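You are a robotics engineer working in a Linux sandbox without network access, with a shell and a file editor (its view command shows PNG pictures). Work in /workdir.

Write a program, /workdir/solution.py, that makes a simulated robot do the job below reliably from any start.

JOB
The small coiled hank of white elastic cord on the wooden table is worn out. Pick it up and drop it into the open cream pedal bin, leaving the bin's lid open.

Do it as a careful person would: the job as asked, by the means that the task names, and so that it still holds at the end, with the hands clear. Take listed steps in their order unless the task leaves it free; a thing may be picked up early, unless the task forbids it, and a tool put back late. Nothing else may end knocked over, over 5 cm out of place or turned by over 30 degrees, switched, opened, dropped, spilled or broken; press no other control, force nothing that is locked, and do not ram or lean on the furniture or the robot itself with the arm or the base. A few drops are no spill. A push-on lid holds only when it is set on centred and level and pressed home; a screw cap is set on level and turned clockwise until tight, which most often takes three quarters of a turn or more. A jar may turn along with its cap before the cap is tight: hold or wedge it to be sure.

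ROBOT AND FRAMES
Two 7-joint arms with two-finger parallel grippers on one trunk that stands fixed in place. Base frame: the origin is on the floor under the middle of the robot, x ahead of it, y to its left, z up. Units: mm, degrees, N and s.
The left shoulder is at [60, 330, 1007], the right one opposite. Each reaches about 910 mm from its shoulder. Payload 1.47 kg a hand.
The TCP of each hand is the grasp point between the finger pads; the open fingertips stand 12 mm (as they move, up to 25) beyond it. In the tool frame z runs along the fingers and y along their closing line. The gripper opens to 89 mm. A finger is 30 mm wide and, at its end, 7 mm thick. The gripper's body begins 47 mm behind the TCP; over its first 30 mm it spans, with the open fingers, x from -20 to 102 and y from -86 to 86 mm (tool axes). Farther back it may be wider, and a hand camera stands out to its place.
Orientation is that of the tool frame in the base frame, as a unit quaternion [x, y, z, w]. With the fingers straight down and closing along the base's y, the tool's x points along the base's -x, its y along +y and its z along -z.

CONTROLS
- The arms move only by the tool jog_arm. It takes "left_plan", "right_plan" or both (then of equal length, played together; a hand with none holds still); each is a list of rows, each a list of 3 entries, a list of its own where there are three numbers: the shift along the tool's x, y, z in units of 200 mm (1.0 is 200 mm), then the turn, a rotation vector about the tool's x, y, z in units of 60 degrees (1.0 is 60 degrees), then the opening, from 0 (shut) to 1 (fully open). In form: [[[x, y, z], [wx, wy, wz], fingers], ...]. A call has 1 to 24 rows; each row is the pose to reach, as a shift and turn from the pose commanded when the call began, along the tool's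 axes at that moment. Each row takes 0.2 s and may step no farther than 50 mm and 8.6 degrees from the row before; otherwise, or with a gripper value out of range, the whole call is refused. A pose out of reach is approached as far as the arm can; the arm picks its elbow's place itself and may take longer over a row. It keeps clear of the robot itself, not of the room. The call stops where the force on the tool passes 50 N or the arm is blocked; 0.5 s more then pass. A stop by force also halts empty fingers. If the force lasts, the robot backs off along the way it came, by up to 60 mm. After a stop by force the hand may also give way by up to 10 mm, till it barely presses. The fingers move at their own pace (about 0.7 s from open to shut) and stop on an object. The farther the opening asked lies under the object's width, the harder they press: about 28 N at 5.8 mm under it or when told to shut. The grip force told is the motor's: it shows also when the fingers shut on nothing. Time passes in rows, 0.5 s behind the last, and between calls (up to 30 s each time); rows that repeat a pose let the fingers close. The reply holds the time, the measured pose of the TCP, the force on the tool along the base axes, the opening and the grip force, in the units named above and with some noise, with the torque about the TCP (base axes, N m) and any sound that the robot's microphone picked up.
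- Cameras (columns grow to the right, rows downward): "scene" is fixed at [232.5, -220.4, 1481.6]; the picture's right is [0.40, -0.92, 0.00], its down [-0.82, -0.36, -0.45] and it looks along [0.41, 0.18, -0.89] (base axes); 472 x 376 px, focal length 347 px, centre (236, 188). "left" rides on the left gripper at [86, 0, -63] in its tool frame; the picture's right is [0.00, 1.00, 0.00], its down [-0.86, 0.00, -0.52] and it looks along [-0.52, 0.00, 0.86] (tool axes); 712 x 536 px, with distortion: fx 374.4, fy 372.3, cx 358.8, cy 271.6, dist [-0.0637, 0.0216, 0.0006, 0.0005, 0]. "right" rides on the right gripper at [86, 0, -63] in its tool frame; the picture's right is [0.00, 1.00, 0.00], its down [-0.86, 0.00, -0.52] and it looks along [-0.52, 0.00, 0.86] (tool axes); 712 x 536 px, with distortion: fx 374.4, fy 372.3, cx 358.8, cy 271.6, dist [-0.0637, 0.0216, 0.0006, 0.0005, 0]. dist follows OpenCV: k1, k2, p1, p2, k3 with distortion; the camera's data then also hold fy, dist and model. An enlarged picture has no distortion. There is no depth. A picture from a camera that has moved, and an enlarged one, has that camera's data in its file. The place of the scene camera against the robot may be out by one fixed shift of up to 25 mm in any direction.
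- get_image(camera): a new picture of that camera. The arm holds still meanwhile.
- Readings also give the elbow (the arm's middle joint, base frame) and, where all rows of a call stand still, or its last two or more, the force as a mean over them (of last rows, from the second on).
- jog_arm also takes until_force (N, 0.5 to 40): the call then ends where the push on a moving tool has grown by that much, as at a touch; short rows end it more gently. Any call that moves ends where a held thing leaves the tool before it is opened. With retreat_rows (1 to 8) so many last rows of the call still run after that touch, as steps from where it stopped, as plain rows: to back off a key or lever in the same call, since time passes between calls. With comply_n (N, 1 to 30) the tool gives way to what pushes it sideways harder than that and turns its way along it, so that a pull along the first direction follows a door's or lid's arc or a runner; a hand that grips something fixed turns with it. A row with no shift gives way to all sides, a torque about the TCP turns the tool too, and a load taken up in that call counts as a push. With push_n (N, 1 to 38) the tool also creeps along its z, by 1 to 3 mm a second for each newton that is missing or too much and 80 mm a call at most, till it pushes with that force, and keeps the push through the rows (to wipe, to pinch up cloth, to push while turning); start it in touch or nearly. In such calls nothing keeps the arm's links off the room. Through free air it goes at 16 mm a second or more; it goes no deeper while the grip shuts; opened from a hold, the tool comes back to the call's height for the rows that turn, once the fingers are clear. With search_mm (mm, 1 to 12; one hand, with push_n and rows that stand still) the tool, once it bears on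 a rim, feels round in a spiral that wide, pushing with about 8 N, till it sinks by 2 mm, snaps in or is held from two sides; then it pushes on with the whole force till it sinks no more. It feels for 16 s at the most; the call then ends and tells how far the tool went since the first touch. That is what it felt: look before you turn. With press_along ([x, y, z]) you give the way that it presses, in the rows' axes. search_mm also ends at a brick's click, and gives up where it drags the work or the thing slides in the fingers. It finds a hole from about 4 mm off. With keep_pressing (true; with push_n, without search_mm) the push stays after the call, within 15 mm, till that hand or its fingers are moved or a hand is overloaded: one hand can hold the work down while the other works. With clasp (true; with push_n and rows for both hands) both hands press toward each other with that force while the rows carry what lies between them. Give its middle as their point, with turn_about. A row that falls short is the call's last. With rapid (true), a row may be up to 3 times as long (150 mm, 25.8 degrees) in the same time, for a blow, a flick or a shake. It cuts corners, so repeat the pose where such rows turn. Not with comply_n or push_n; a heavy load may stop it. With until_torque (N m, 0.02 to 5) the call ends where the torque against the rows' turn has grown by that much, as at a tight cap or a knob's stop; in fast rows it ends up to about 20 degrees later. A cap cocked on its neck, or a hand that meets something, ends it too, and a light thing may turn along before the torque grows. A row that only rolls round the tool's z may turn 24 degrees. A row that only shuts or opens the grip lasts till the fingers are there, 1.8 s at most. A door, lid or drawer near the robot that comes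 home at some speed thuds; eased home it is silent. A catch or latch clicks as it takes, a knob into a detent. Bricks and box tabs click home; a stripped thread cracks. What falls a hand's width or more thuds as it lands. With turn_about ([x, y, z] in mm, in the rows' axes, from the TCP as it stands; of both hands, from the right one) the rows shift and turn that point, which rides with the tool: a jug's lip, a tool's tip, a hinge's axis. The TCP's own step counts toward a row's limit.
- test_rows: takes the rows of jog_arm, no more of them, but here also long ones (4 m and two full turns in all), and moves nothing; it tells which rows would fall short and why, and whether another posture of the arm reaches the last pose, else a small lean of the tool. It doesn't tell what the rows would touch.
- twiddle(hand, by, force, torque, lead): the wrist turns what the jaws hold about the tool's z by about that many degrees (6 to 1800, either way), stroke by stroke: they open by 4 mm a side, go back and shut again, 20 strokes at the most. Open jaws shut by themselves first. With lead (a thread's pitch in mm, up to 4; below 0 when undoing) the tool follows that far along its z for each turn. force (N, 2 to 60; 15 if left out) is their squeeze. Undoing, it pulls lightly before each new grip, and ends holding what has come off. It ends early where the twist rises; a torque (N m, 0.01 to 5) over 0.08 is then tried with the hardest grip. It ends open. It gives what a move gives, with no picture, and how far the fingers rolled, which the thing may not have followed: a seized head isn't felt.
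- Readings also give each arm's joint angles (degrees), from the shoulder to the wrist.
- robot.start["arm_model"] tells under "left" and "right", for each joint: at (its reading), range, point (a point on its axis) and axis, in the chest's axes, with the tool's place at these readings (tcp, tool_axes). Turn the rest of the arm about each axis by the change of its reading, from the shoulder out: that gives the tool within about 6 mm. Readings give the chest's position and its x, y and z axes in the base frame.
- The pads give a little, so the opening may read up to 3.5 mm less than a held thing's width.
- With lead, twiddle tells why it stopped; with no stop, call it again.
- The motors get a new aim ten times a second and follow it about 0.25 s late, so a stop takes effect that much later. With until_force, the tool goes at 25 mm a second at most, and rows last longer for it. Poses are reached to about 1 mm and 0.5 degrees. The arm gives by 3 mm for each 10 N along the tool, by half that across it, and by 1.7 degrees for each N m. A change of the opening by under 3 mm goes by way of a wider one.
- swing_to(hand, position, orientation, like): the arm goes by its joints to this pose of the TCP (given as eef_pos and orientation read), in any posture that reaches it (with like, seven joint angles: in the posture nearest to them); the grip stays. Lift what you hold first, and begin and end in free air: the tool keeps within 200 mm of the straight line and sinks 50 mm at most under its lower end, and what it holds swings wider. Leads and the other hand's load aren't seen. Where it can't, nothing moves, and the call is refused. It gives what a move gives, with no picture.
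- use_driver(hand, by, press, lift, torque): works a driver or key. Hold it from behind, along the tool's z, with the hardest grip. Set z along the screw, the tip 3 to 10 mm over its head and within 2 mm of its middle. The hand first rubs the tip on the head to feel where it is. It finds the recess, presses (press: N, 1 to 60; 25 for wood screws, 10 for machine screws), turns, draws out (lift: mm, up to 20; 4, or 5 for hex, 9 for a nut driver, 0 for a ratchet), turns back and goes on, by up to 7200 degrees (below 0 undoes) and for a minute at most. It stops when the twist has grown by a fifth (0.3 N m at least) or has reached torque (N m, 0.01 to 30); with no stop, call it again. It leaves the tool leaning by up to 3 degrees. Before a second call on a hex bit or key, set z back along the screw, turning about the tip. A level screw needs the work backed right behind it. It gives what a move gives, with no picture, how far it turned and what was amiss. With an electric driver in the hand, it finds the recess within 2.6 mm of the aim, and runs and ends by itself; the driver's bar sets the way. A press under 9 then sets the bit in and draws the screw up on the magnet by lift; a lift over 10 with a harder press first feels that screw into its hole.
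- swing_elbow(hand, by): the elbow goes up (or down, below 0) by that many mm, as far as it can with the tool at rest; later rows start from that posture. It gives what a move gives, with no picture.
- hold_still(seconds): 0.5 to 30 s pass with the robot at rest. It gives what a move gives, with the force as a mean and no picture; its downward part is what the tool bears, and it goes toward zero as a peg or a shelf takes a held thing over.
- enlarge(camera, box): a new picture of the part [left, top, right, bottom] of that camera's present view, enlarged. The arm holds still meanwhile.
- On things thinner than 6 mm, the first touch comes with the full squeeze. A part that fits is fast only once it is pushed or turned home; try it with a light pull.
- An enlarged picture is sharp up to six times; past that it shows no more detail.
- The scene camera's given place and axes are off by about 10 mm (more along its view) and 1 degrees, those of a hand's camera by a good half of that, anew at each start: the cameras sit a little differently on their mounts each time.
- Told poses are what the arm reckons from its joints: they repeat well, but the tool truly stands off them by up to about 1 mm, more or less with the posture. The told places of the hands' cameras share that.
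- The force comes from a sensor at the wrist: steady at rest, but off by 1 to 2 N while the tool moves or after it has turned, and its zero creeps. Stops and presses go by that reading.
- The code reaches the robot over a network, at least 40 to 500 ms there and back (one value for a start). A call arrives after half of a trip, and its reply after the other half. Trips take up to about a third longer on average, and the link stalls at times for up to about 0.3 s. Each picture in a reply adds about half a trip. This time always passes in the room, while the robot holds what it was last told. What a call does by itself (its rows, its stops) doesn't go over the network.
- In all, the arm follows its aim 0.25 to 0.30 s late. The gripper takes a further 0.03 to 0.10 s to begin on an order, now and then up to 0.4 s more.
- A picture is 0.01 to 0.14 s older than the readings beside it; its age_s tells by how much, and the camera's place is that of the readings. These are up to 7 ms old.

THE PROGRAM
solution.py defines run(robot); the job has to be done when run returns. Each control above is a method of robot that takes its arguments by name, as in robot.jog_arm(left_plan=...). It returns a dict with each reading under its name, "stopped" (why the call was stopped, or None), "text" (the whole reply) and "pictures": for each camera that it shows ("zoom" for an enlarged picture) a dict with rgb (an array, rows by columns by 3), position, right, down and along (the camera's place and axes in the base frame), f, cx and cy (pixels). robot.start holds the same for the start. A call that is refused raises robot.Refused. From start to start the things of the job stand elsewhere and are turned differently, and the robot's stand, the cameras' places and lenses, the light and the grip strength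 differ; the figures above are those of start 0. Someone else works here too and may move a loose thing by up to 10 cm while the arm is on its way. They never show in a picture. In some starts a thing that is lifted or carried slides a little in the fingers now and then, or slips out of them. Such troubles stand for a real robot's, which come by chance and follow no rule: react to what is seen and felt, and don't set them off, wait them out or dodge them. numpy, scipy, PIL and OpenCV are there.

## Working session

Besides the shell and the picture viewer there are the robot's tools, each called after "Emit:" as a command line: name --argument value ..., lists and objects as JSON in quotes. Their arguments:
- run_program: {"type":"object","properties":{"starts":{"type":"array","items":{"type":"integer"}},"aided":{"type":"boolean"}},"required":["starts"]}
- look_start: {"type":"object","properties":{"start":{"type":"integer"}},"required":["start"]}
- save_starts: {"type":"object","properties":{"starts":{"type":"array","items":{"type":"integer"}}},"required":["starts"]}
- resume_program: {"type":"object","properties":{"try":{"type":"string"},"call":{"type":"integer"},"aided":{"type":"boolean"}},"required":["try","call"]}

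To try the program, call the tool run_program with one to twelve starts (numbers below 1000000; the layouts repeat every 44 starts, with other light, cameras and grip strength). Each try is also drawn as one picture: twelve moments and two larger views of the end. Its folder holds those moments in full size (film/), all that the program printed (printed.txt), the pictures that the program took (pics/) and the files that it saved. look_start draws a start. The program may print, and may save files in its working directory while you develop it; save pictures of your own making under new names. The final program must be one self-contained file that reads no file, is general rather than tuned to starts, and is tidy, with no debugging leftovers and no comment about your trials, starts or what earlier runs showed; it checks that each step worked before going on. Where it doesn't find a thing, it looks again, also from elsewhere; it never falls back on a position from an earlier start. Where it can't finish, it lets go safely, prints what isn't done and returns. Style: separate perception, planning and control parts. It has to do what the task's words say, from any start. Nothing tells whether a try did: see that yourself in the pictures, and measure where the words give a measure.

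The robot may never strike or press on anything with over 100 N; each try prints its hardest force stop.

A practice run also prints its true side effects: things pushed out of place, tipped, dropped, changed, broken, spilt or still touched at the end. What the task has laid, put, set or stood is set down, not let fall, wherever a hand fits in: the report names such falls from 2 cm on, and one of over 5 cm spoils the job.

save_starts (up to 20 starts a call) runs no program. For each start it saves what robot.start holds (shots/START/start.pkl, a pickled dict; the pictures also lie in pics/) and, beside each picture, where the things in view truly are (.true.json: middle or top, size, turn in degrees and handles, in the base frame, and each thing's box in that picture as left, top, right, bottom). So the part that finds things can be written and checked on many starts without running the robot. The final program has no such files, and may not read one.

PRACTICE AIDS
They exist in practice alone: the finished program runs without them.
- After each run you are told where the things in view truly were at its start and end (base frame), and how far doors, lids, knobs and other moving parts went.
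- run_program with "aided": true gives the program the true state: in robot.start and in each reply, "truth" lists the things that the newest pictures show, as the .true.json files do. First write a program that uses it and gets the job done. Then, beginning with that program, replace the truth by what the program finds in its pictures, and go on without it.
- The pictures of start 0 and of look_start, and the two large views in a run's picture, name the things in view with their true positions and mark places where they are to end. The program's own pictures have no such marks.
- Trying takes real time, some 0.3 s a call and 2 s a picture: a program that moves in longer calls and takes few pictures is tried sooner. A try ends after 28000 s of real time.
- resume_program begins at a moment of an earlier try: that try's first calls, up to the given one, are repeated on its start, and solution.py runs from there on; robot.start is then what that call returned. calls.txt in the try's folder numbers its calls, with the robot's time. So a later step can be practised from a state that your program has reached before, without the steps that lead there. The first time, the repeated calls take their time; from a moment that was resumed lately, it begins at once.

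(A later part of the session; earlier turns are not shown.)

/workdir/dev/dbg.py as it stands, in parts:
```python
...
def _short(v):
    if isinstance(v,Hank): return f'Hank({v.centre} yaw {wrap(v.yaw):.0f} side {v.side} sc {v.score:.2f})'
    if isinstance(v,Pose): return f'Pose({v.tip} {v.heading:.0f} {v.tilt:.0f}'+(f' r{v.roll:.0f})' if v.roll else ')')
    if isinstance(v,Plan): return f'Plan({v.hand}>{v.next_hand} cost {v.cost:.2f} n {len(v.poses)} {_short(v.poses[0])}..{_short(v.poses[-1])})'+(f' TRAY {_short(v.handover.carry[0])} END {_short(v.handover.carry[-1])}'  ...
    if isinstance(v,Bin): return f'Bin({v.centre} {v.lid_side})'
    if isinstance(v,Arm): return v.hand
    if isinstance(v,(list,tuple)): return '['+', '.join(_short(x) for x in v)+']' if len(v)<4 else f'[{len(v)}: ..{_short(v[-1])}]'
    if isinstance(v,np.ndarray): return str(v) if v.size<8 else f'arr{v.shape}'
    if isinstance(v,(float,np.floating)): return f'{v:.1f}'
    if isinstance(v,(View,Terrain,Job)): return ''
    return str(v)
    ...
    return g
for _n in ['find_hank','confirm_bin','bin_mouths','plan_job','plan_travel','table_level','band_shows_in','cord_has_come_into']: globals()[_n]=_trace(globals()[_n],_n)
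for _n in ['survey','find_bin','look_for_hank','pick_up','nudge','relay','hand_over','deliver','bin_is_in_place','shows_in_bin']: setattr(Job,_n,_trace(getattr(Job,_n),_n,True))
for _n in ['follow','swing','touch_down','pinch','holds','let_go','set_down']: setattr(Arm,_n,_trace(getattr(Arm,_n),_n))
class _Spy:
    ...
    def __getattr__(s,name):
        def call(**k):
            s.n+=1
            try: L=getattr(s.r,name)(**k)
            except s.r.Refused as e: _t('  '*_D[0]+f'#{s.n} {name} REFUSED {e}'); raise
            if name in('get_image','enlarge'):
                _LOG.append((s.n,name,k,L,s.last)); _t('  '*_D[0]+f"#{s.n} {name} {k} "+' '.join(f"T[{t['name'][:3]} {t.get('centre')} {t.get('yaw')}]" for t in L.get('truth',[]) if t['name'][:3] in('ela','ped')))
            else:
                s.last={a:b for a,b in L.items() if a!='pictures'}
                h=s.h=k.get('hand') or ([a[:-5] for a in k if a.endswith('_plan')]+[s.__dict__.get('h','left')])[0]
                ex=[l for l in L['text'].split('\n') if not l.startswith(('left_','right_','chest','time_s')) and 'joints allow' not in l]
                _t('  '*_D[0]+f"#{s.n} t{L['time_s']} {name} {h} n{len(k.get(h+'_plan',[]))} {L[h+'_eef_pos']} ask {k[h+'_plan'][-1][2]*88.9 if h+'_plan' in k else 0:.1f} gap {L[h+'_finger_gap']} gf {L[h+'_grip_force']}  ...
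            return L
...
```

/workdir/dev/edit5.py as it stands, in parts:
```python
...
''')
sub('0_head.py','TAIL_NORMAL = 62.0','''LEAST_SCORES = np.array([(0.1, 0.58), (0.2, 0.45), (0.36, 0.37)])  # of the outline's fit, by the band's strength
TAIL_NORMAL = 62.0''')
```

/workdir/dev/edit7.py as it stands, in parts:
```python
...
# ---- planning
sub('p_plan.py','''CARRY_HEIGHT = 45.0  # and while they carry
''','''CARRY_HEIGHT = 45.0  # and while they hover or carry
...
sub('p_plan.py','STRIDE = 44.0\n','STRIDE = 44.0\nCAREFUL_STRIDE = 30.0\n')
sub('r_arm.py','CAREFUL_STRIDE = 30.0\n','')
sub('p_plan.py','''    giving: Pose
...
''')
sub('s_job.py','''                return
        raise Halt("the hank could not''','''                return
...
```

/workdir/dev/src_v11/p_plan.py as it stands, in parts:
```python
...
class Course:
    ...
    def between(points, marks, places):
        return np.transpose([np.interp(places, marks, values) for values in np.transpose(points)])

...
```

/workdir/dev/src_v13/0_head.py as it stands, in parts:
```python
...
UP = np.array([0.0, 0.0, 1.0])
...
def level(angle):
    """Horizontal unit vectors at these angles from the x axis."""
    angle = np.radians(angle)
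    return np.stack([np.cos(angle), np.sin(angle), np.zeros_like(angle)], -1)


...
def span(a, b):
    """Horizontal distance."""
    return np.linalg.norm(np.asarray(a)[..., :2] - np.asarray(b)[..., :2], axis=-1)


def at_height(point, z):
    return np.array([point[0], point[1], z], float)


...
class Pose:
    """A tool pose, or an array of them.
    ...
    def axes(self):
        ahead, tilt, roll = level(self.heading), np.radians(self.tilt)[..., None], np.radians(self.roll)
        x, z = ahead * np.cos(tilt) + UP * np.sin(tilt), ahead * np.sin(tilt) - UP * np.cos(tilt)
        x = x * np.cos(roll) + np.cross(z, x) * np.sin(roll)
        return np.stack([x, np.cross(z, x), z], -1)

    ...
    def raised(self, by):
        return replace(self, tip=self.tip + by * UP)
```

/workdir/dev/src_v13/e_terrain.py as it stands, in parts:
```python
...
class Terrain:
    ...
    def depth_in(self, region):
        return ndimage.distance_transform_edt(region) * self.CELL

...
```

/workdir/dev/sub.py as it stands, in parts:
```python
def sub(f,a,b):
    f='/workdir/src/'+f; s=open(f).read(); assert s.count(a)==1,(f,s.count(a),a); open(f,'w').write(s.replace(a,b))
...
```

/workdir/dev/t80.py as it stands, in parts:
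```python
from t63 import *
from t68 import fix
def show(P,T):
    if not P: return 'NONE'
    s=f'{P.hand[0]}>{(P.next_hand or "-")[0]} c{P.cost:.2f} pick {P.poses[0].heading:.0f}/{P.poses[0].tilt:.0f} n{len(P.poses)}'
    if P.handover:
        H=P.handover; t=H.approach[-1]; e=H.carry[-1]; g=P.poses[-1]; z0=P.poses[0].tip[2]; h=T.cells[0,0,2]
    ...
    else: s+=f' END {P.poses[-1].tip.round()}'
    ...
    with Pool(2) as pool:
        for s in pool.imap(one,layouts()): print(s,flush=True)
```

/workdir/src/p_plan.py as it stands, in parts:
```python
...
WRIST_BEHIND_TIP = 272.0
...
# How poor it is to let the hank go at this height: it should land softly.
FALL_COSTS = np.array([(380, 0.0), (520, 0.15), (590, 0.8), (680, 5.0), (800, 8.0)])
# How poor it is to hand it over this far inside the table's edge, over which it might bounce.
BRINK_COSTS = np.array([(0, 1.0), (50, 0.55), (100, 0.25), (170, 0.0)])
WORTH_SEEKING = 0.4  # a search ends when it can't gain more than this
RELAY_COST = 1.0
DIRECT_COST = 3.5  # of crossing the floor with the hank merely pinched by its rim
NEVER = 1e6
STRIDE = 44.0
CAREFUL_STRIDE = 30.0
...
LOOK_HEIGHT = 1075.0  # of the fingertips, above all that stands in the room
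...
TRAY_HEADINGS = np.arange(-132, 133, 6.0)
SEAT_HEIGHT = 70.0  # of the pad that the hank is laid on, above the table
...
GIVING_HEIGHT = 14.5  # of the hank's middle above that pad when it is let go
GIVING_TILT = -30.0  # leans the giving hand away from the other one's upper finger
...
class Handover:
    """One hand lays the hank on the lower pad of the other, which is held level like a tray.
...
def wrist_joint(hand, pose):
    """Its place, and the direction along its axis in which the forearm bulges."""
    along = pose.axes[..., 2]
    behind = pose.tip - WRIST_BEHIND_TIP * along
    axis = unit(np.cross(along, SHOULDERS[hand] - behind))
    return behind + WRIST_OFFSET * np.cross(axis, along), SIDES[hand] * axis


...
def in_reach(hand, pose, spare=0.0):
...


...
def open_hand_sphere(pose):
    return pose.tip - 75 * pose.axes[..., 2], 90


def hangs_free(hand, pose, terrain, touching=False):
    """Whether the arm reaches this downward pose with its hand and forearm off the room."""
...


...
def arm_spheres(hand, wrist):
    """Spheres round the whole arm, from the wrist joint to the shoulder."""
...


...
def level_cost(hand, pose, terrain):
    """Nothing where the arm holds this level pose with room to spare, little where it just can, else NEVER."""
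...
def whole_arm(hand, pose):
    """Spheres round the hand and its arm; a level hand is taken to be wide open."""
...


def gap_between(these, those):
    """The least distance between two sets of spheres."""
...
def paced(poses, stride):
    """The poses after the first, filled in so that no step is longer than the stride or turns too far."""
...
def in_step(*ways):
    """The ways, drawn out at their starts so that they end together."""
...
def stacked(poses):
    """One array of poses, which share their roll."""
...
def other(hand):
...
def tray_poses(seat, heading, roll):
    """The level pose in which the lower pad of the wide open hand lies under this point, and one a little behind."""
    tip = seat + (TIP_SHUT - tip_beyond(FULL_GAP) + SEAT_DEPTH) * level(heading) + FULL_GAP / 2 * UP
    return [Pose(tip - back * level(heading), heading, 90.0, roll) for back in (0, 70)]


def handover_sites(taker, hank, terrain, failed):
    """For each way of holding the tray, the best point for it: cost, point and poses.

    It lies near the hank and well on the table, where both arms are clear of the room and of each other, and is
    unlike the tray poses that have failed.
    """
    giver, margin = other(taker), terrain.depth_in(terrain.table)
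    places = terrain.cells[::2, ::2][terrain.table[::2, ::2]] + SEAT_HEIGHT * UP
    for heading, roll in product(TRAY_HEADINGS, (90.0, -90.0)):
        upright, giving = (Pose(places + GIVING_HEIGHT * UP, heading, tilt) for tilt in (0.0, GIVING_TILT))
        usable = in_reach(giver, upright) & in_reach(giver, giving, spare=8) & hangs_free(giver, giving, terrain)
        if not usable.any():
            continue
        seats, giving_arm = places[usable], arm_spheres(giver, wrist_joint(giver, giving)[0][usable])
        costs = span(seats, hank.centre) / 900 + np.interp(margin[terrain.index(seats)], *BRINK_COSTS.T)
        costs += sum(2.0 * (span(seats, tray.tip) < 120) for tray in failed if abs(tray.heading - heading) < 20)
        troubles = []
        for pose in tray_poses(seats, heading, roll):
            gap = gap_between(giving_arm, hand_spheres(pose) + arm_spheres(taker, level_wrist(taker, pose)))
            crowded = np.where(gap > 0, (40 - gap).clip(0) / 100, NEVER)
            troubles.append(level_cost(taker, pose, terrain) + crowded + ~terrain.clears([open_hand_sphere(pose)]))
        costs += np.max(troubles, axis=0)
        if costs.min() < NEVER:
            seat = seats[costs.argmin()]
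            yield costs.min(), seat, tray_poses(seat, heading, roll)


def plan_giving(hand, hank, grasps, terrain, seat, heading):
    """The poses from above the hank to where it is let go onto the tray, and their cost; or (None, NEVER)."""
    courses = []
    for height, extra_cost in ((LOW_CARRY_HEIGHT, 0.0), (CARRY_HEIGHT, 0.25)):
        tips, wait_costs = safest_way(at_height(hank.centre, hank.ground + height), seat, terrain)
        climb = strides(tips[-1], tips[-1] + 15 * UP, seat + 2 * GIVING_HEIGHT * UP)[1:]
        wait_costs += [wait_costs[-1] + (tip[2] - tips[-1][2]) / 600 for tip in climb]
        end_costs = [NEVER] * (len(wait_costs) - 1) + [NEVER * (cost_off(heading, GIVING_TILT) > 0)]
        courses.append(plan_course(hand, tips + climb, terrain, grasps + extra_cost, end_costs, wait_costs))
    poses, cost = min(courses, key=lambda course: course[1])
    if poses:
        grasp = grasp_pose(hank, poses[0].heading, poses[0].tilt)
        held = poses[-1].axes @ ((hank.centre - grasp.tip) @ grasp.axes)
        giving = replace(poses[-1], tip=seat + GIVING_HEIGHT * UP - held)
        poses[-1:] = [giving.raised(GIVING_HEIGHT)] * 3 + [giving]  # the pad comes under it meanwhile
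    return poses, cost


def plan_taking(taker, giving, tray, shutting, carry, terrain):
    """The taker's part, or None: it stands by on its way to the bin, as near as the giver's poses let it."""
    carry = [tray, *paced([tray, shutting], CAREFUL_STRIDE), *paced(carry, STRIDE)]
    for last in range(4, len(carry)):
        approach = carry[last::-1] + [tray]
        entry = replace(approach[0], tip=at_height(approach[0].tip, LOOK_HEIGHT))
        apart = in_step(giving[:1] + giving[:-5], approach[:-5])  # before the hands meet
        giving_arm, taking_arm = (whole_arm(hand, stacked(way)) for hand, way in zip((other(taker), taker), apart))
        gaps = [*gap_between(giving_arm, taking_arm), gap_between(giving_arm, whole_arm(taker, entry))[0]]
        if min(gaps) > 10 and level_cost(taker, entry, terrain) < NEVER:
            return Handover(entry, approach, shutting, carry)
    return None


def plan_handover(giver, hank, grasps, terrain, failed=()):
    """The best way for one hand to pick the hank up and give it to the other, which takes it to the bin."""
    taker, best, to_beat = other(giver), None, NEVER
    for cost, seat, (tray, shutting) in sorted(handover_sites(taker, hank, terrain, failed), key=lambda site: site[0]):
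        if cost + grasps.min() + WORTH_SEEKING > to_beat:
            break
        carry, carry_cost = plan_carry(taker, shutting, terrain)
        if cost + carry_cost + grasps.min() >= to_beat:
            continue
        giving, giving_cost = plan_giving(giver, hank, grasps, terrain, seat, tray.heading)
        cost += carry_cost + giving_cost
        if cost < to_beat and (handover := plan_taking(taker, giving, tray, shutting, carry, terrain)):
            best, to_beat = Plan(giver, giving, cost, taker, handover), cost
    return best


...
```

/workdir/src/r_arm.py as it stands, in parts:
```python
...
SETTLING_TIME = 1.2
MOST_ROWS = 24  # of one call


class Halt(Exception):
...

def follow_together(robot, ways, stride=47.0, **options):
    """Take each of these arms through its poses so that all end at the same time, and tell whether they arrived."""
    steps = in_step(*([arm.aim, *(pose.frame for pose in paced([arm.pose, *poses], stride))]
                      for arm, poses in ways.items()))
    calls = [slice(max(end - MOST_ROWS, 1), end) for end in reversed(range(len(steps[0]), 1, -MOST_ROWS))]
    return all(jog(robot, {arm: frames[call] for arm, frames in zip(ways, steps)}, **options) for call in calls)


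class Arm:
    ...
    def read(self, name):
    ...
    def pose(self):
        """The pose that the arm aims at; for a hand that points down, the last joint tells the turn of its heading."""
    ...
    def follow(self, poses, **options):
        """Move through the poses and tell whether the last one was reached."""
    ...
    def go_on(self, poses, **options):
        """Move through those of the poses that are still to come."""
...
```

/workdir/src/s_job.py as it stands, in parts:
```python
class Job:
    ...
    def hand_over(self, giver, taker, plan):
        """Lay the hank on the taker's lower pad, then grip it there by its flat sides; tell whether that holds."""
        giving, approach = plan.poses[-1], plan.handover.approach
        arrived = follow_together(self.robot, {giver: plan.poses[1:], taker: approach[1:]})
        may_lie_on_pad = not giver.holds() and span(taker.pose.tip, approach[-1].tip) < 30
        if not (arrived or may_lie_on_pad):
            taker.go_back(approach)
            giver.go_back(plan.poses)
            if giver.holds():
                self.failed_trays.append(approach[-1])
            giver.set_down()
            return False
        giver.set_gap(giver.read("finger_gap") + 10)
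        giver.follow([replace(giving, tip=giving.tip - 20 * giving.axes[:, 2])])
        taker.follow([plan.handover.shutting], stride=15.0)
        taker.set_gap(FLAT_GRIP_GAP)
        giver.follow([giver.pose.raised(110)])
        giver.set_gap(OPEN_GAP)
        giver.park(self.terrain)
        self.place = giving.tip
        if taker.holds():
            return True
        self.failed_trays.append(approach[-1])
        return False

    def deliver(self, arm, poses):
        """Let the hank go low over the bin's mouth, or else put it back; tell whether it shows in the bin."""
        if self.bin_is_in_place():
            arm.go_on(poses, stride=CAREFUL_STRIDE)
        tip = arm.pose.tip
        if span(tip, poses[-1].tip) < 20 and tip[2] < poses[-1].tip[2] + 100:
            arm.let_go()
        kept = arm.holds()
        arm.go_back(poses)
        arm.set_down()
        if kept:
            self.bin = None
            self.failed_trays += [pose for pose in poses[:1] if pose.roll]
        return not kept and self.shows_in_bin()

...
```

```bash
cd /workdir/dev && cat > edit8.py <<'E'
from sub import *
sub('0_head.py','''        return replace(self, tip=self.tip + by * UP)
''','''        return replace(self, tip=self.tip + by * UP)

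    def withdrawn(self, by):
        """The pose this far back along the fingers."""
        return replace(self, tip=self.tip - by * self.axes[..., 2])
''')
sub('p_plan.py','return pose.tip - 75 * pose.axes[..., 2], 90','return pose.withdrawn(75).tip, 90')
sub('p_plan.py','''    along = pose.axes[..., 2]
    behind = pose.tip - WRIST_BEHIND_TIP * along
    axis =''','''    along, behind = pose.axes[..., 2], pose.withdrawn(WRIST_BEHIND_TIP).tip
    axis =''')
sub('p_plan.py','''    along = pose.axes[..., 2]
    behind = pose.tip - WRIST_BEHIND_TIP * along
    wrist =''','''    along, behind = pose.axes[..., 2], pose.withdrawn(WRIST_BEHIND_TIP).tip
    wrist =''')
sub('p_plan.py','[giving.raised(GIVING_HEIGHT)] * 3','[giving.withdrawn(17)] * 3')
sub('s_job.py','giver.follow([replace(giving, tip=giving.tip - 20 * giving.axes[:, 2])])','giver.follow([giving.withdrawn(20)])')
sub('p_plan.py','''    return [Pose(tip - back * level(heading), heading, 90.0, roll) for back in (0, 70)]
''','''    tray = Pose(tip, heading, 90.0, roll)
    return tray, tray.withdrawn(70)
''')
sub('p_plan.py','BRINK_COSTS = np.array([(0, 1.0), (50, 0.55), (100, 0.25), (170, 0.0)])','BRINK_COSTS = np.array([(0, 2.4), (30, 1.4), (60, 0.75), (100, 0.3), (170, 0.0)])')
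between('p_plan.py','    giver, margin = other(taker)','        costs = span(seats, hank','''    giver, margin = other(taker), terrain.depth_in(terrain.table)
    for heading, roll in product(TRAY_HEADINGS, (90.0, -90.0)):
        seats = giving_points(giver, heading, terrain)
        if not len(seats):
            continue
        giving_arm = arm_spheres(giver, wrist_joint(giver, Pose(seats + GIVING_HEIGHT * UP, heading, GIVING_TILT))[0])
''')
sub('p_plan.py','def handover_sites(','''def giving_points(hand, heading, terrain):
    """The points above the table where the hand can lay the hank on a tray that has this heading."""
    seats = terrain.cells[terrain.table] + SEAT_HEIGHT * UP
    seats = seats[in_reach(hand, Pose(seats + GIVING_HEIGHT * UP, heading, 0.0))]
    giving = Pose(seats + GIVING_HEIGHT * UP, heading, GIVING_TILT)
    return seats[in_reach(hand, giving, spare=8) & hangs_free(hand, giving, terrain)]


def handover_sites(''')
between('p_plan.py','def plan_taking(','def plan_handover(','''def plan_taking(taker, giving, tray, shutting, carry, terrain):
    """The taker's part, or None. It stands by as near as it can, on its way to the bin or else straight behind."""
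    slide = [tray, *paced([tray, shutting], CAREFUL_STRIDE)]
    carry, retreat = (slide + paced(way, STRIDE) for way in (carry, [shutting, shutting.withdrawn(260)]))
    for way, last in product((carry, retreat), range(len(slide), len(slide) + 9)):
        approach = way[last::-1] + [tray]
        entry = replace(approach[0], tip=at_height(approach[0].tip, LOOK_HEIGHT))
        apart = in_step(giving[:1] + giving[:-5], approach[:-5])  # before the hands meet
        giving_arm, taking_arm = map(whole_arm, (other(taker), taker), map(stacked, apart))
        gaps = [*gap_between(giving_arm, taking_arm), gap_between(giving_arm, whole_arm(taker, entry))[0]]
        if min(gaps) > 10 and level_cost(taker, stacked([entry, *approach]), terrain).max() < NEVER:
            return Handover(entry, approach, shutting, carry)
    return None


''')
E
python edit8.py && time timeout 570 python t80.py
```

```text
 0 [691.  75.] l>r c1.05 pick 90/0 n11 z29 high5 seat [721.  73.] m78 b78 r90 standby [ -86. -161.    0.] n8 end z490 h72 4s
 1 [676. 310.] l>r c1.53 pick 24/35 n17 z30 high5 seat [631. 271.] m240 b90 r90 standby [ -34. -147.    0.] n7 end z487 h36 6s
 2 [629. -39.] l>r c0.80 pick 0/5 n18 z30 high5 seat [722.  77.] m170 b78 r90 standby [-316. -184.    0.] n13 end z487 h78 7s
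 3 [461. 634.] l>r c0.70 pick 126/10 n14 z29 high5 seat [532. 398.] m177 b78 r90 standby [  -9. -109.    0.] n6 end z488 h78 4s
 4 [766.  84.] l>r c1.41 pick -6/10 n17 z29 high5 seat [713.  78.] m57 b72 r-90 standby [ -76. -131.    0.] n7 end z489 h72 11s
 5 [820. 251.] l>r c1.06 pick -24/15 n22 z32 high5 seat [731. 108.] m163 b78 r90 standby [ -78. -122.    0.] n7 end z537 h66 4s
 6 [719. 150.] l>r c0.73 pick 90/0 n10 z29 high5 seat [731.  83.] m127 b78 r90 standby [ -27. -109.    0.] n6 end z489 h42 1s
 7 [786. 116.] l>- c3.90 pick -24/15 n24 END [ 442. -132.  380.] 5s
 8 [735. 211.] l>r c1.05 pick -12/0 n17 z44 high5 seat [702.  82.] m106 b66 r90 standby [ -29. -104.    0.] n6 end z491 h48 10s
 9 [745. 156.] l>r c1.05 pick -42/0 n23 z30 high5 seat [721. 113.] m99 b72 r90 standby [ -57. -138.    0.] n7 end z490 h60 3s
10 [741.  78.] l>r c3.07 pick 54/15 n19 z30 high5 seat [693.   8.] m42 b72 r90 standby [-232.  -92.    0.] n10 end z491 h72 21s
11 [600. 325.] l>r c0.74 pick -18/0 n11 z32 high5 seat [630. 311.] m100 b24 r90 standby [ -85. -203.    0.] n9 end z488 h-48 5s
12 [819. 288.] l>r c1.24 pick -36/15 n22 z29 high5 seat [712.  79.] m113 b72 r90 standby [-53. -92.   0.] n6 end z484 h72 2s
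13 [757.  62.] l>r c4.24 pick -90/25 n21 z30 high5 seat [579.  22.] m14 b12 r-90 standby [-111.  -24.    0.] n6 end z486 h-18 30s
14 [726.  26.] l>r c1.24 pick -72/10 n30 z30 high5 seat [732. 109.] m106 b78 r90 standby [ -92. -223.    0.] n9 end z486 h66 9s
15 [452. 269.] l>r c0.64 pick -24/0 n11 z31 high5 seat [461. 261.] m180 b18 r-90 standby [ -20. -278.    0.] n11 end z489 h-36 25s
16 [905. 168.] l>r c2.55 pick -12/45 n20 z31 high5 seat [714.  51.] m92 b72 r90 standby [ -50. -142.    0.] n7 end z490 h66 1s
17 [902. 290.] l>r c2.48 pick -24/40 n21 z32 high5 seat [732. 131.] m99 b78 r90 standby [ -60. -137.    0.] n7 end z484 h66 1s
18 [792. 226.] l>r c1.80 pick -78/20 n30 z29 high5 seat [732. 128.] m99 b78 r90 standby [-95. -67.   0.] n7 end z490 h78 7s
19 [794. 108.] l>r c2.00 pick -60/20 n27 z30 high5 seat [732. 148.] m100 b78 r90 standby [ -61. -134.    0.] n7 end z532 h90 6s
20 [737. 224.] l>r c1.36 pick 0/0 n18 z30 high5 seat [731. 103.] m106 b78 r90 standby [ -65. -126.    0.] n7 end z535 h78 10s
21 [729. 349.] l>r c0.63 pick 102/0 n13 z29 high5 seat [701. 132.] m170 b90 r90 standby [-29. -97.   0.] n6 end z488 h66 2s
22 [831. 257.] l>r c3.45 pick 54/35 n17 z31 high5 seat [732.  91.] m120 b78 r90 standby [ -61. -134.    0.] n7 end z591 h66 10s
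23 [534. 264.] l>r c0.70 pick -54/0 n25 z30 high5 seat [530. 260.] m190 b72 r-90 standby [  13. -237.    0.] n9 end z486 h36 10s
24 [720. 101.] l>r c1.23 pick 84/5 n12 z29 high5 seat [692.   7.] m99 b72 r90 standby [ -46. -103.    0.] n6 end z488 h72 7s
25 [828.  87.] l>r c3.22 pick 30/40 n18 z30 high5 seat [732.  91.] m120 b78 r90 standby [ -51. -238.    0.] n9 end z486 h78 5s
26 [596. 302.] l>r c0.56 pick 84/0 n15 z28 high5 seat [603. 300.] m220 b18 r90 standby [ -67. -190.    0.] n9 end z488 h-12 3s
27 [763.  59.] l>r c1.59 pick -30/30 n23 z30 high5 seat [733. 111.] m156 b78 r90 standby [-103. -153.    0.] n8 end z485 h78 8s
28 [783. 123.] l>r c1.59 pick -60/15 n24 z30 high5 seat [694. 138.] m99 b60 r90 standby [-159.  -73.    0.] n8 end z483 h66 12s
29 [744.   5.] l>r c1.74 pick -78/20 n31 z31 high5 seat [712.  50.] m85 b72 r90 standby [ -84. -116.    0.] n7 end z488 h72 14s
real	2m5.925s
user	3m41.692s
sys	0m0.464s
```

```bash
cd /workdir/dev && python - <<'E'
from sub import *
sub('p_plan.py','(0, 2.4), (30, 1.4), (60, 0.75)','(0, 2.0), (30, 1.3), (60, 0.75)')
sub('p_plan.py','(520, 0.15), (590, 0.8), (680, 5.0), (800, 8.0)','(520, 0.15), (615, 0.6), (650, 2.0), (700, 5.0), (800, 8.0)')
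sub('p_plan.py','DIRECT_COST = 3.5','DIRECT_COST = 4.0')
sub('s_job.py','arm.go_on(poses, stride=CAREFUL_STRIDE)','arm.go_on(poses, stride=CAREFUL_STRIDE if arm.pose.roll else ROW_LENGTH)')
sub('r_arm.py','stride=47.0','stride=ROW_LENGTH')
sub('r_arm.py','MOST_ROWS = 24  # of one call\n','MOST_ROWS = 24  # of one call\nROW_LENGTH = 47.0\n')
E
sed -i "s/'pick_up','nudge'/'reach_for','stand_by','pick_up','nudge'/; s/'plan_travel','table_level'/'plan_travel','follow_together_','table_level'/; s/'follow_together_',//" dbg.py
python - <<'E'
s=open('/workdir/dev/dbg.py').read()
s=s.replace("""{[e for e in ex if not e.startswith('stopped')] or ''}")""","""{[e for e in ex if not e.startswith('stopped')] or ''}"+(f" || right {L['right_eef_pos']} F {L['right_force']} q {np.round(L['right_joint angles']).astype(int)}" if 'left_plan' in k and 'right_plan' in k else ''))""")
s=s.replace("""h=s.h=k.get('hand') or ([a[:-5] for a in k if""","""h=s.h=k.get('hand') or ([a[:-5] for a in sorted(k) if""")
s=s.replace("""f' TRAY {_short(v.handover.carry[0])}""","""f' STANDBY {_short(v.handover.approach[0])} TRAY {_short(v.handover.carry[0])}""")
open('/workdir/dev/dbg.py','w').write(s)
E
sed -i 's/for s in pool.imap(one,layouts())/for s in pool.imap(one,[l for l in layouts() if len(sys.argv)<2 or str(l[0]%44) in sys.argv[1:]])/' t80.py; python t80.py 7 13 22 10 4 11; cd ..; ./build.sh dbg
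```

```text
 4 [766.  84.] l>r c1.41 pick -6/10 n17 z29 high5 seat [713.  78.] m57 b72 r-90 standby [ -76. -131.    0.] n7 end z489 h72 11s
 7 [786. 116.] l>r c3.92 pick -24/15 n20 z45 high5 seat [723. 117.] m14 b72 r90 standby [ -88. -118.    0.] n7 end z486 h72 5s
10 [741.  78.] l>r c3.04 pick 54/15 n19 z30 high5 seat [693.   8.] m42 b72 r90 standby [-232.  -92.    0.] n10 end z491 h72 22s
11 [600. 325.] l>r c0.74 pick -18/0 n11 z32 high5 seat [630. 311.] m100 b24 r90 standby [ -85. -203.    0.] n9 end z488 h-48 5s
13 [757.  62.] l>r c3.27 pick 48/25 n17 z30 high5 seat [703.  19.] m106 b72 r-90 standby [ -13. -234.    0.] n10 end z611 h24 25s
22 [831. 257.] l>r c3.11 pick 54/35 n17 z31 high5 seat [732.  91.] m120 b78 r90 standby [ -61. -134.    0.] n7 end z591 h66 10s
1597 solution.py
```

```bash
cd /workdir && ls && wc -l src/*.py solution.py
```

```text
build.sh
dev
kin.py
mont.py
pics
runs
shots
solution.py
src
start0
summ.py
view
   128 src/0_head.py
    80 src/a_view.py
    25 src/b_stereo.py
   103 src/c_hank.py
    76 src/d_bin.py
   119 src/e_terrain.py
   527 src/p_plan.py
   204 src/r_arm.py
   277 src/s_job.py
  1597 solution.py
  3136 total
```

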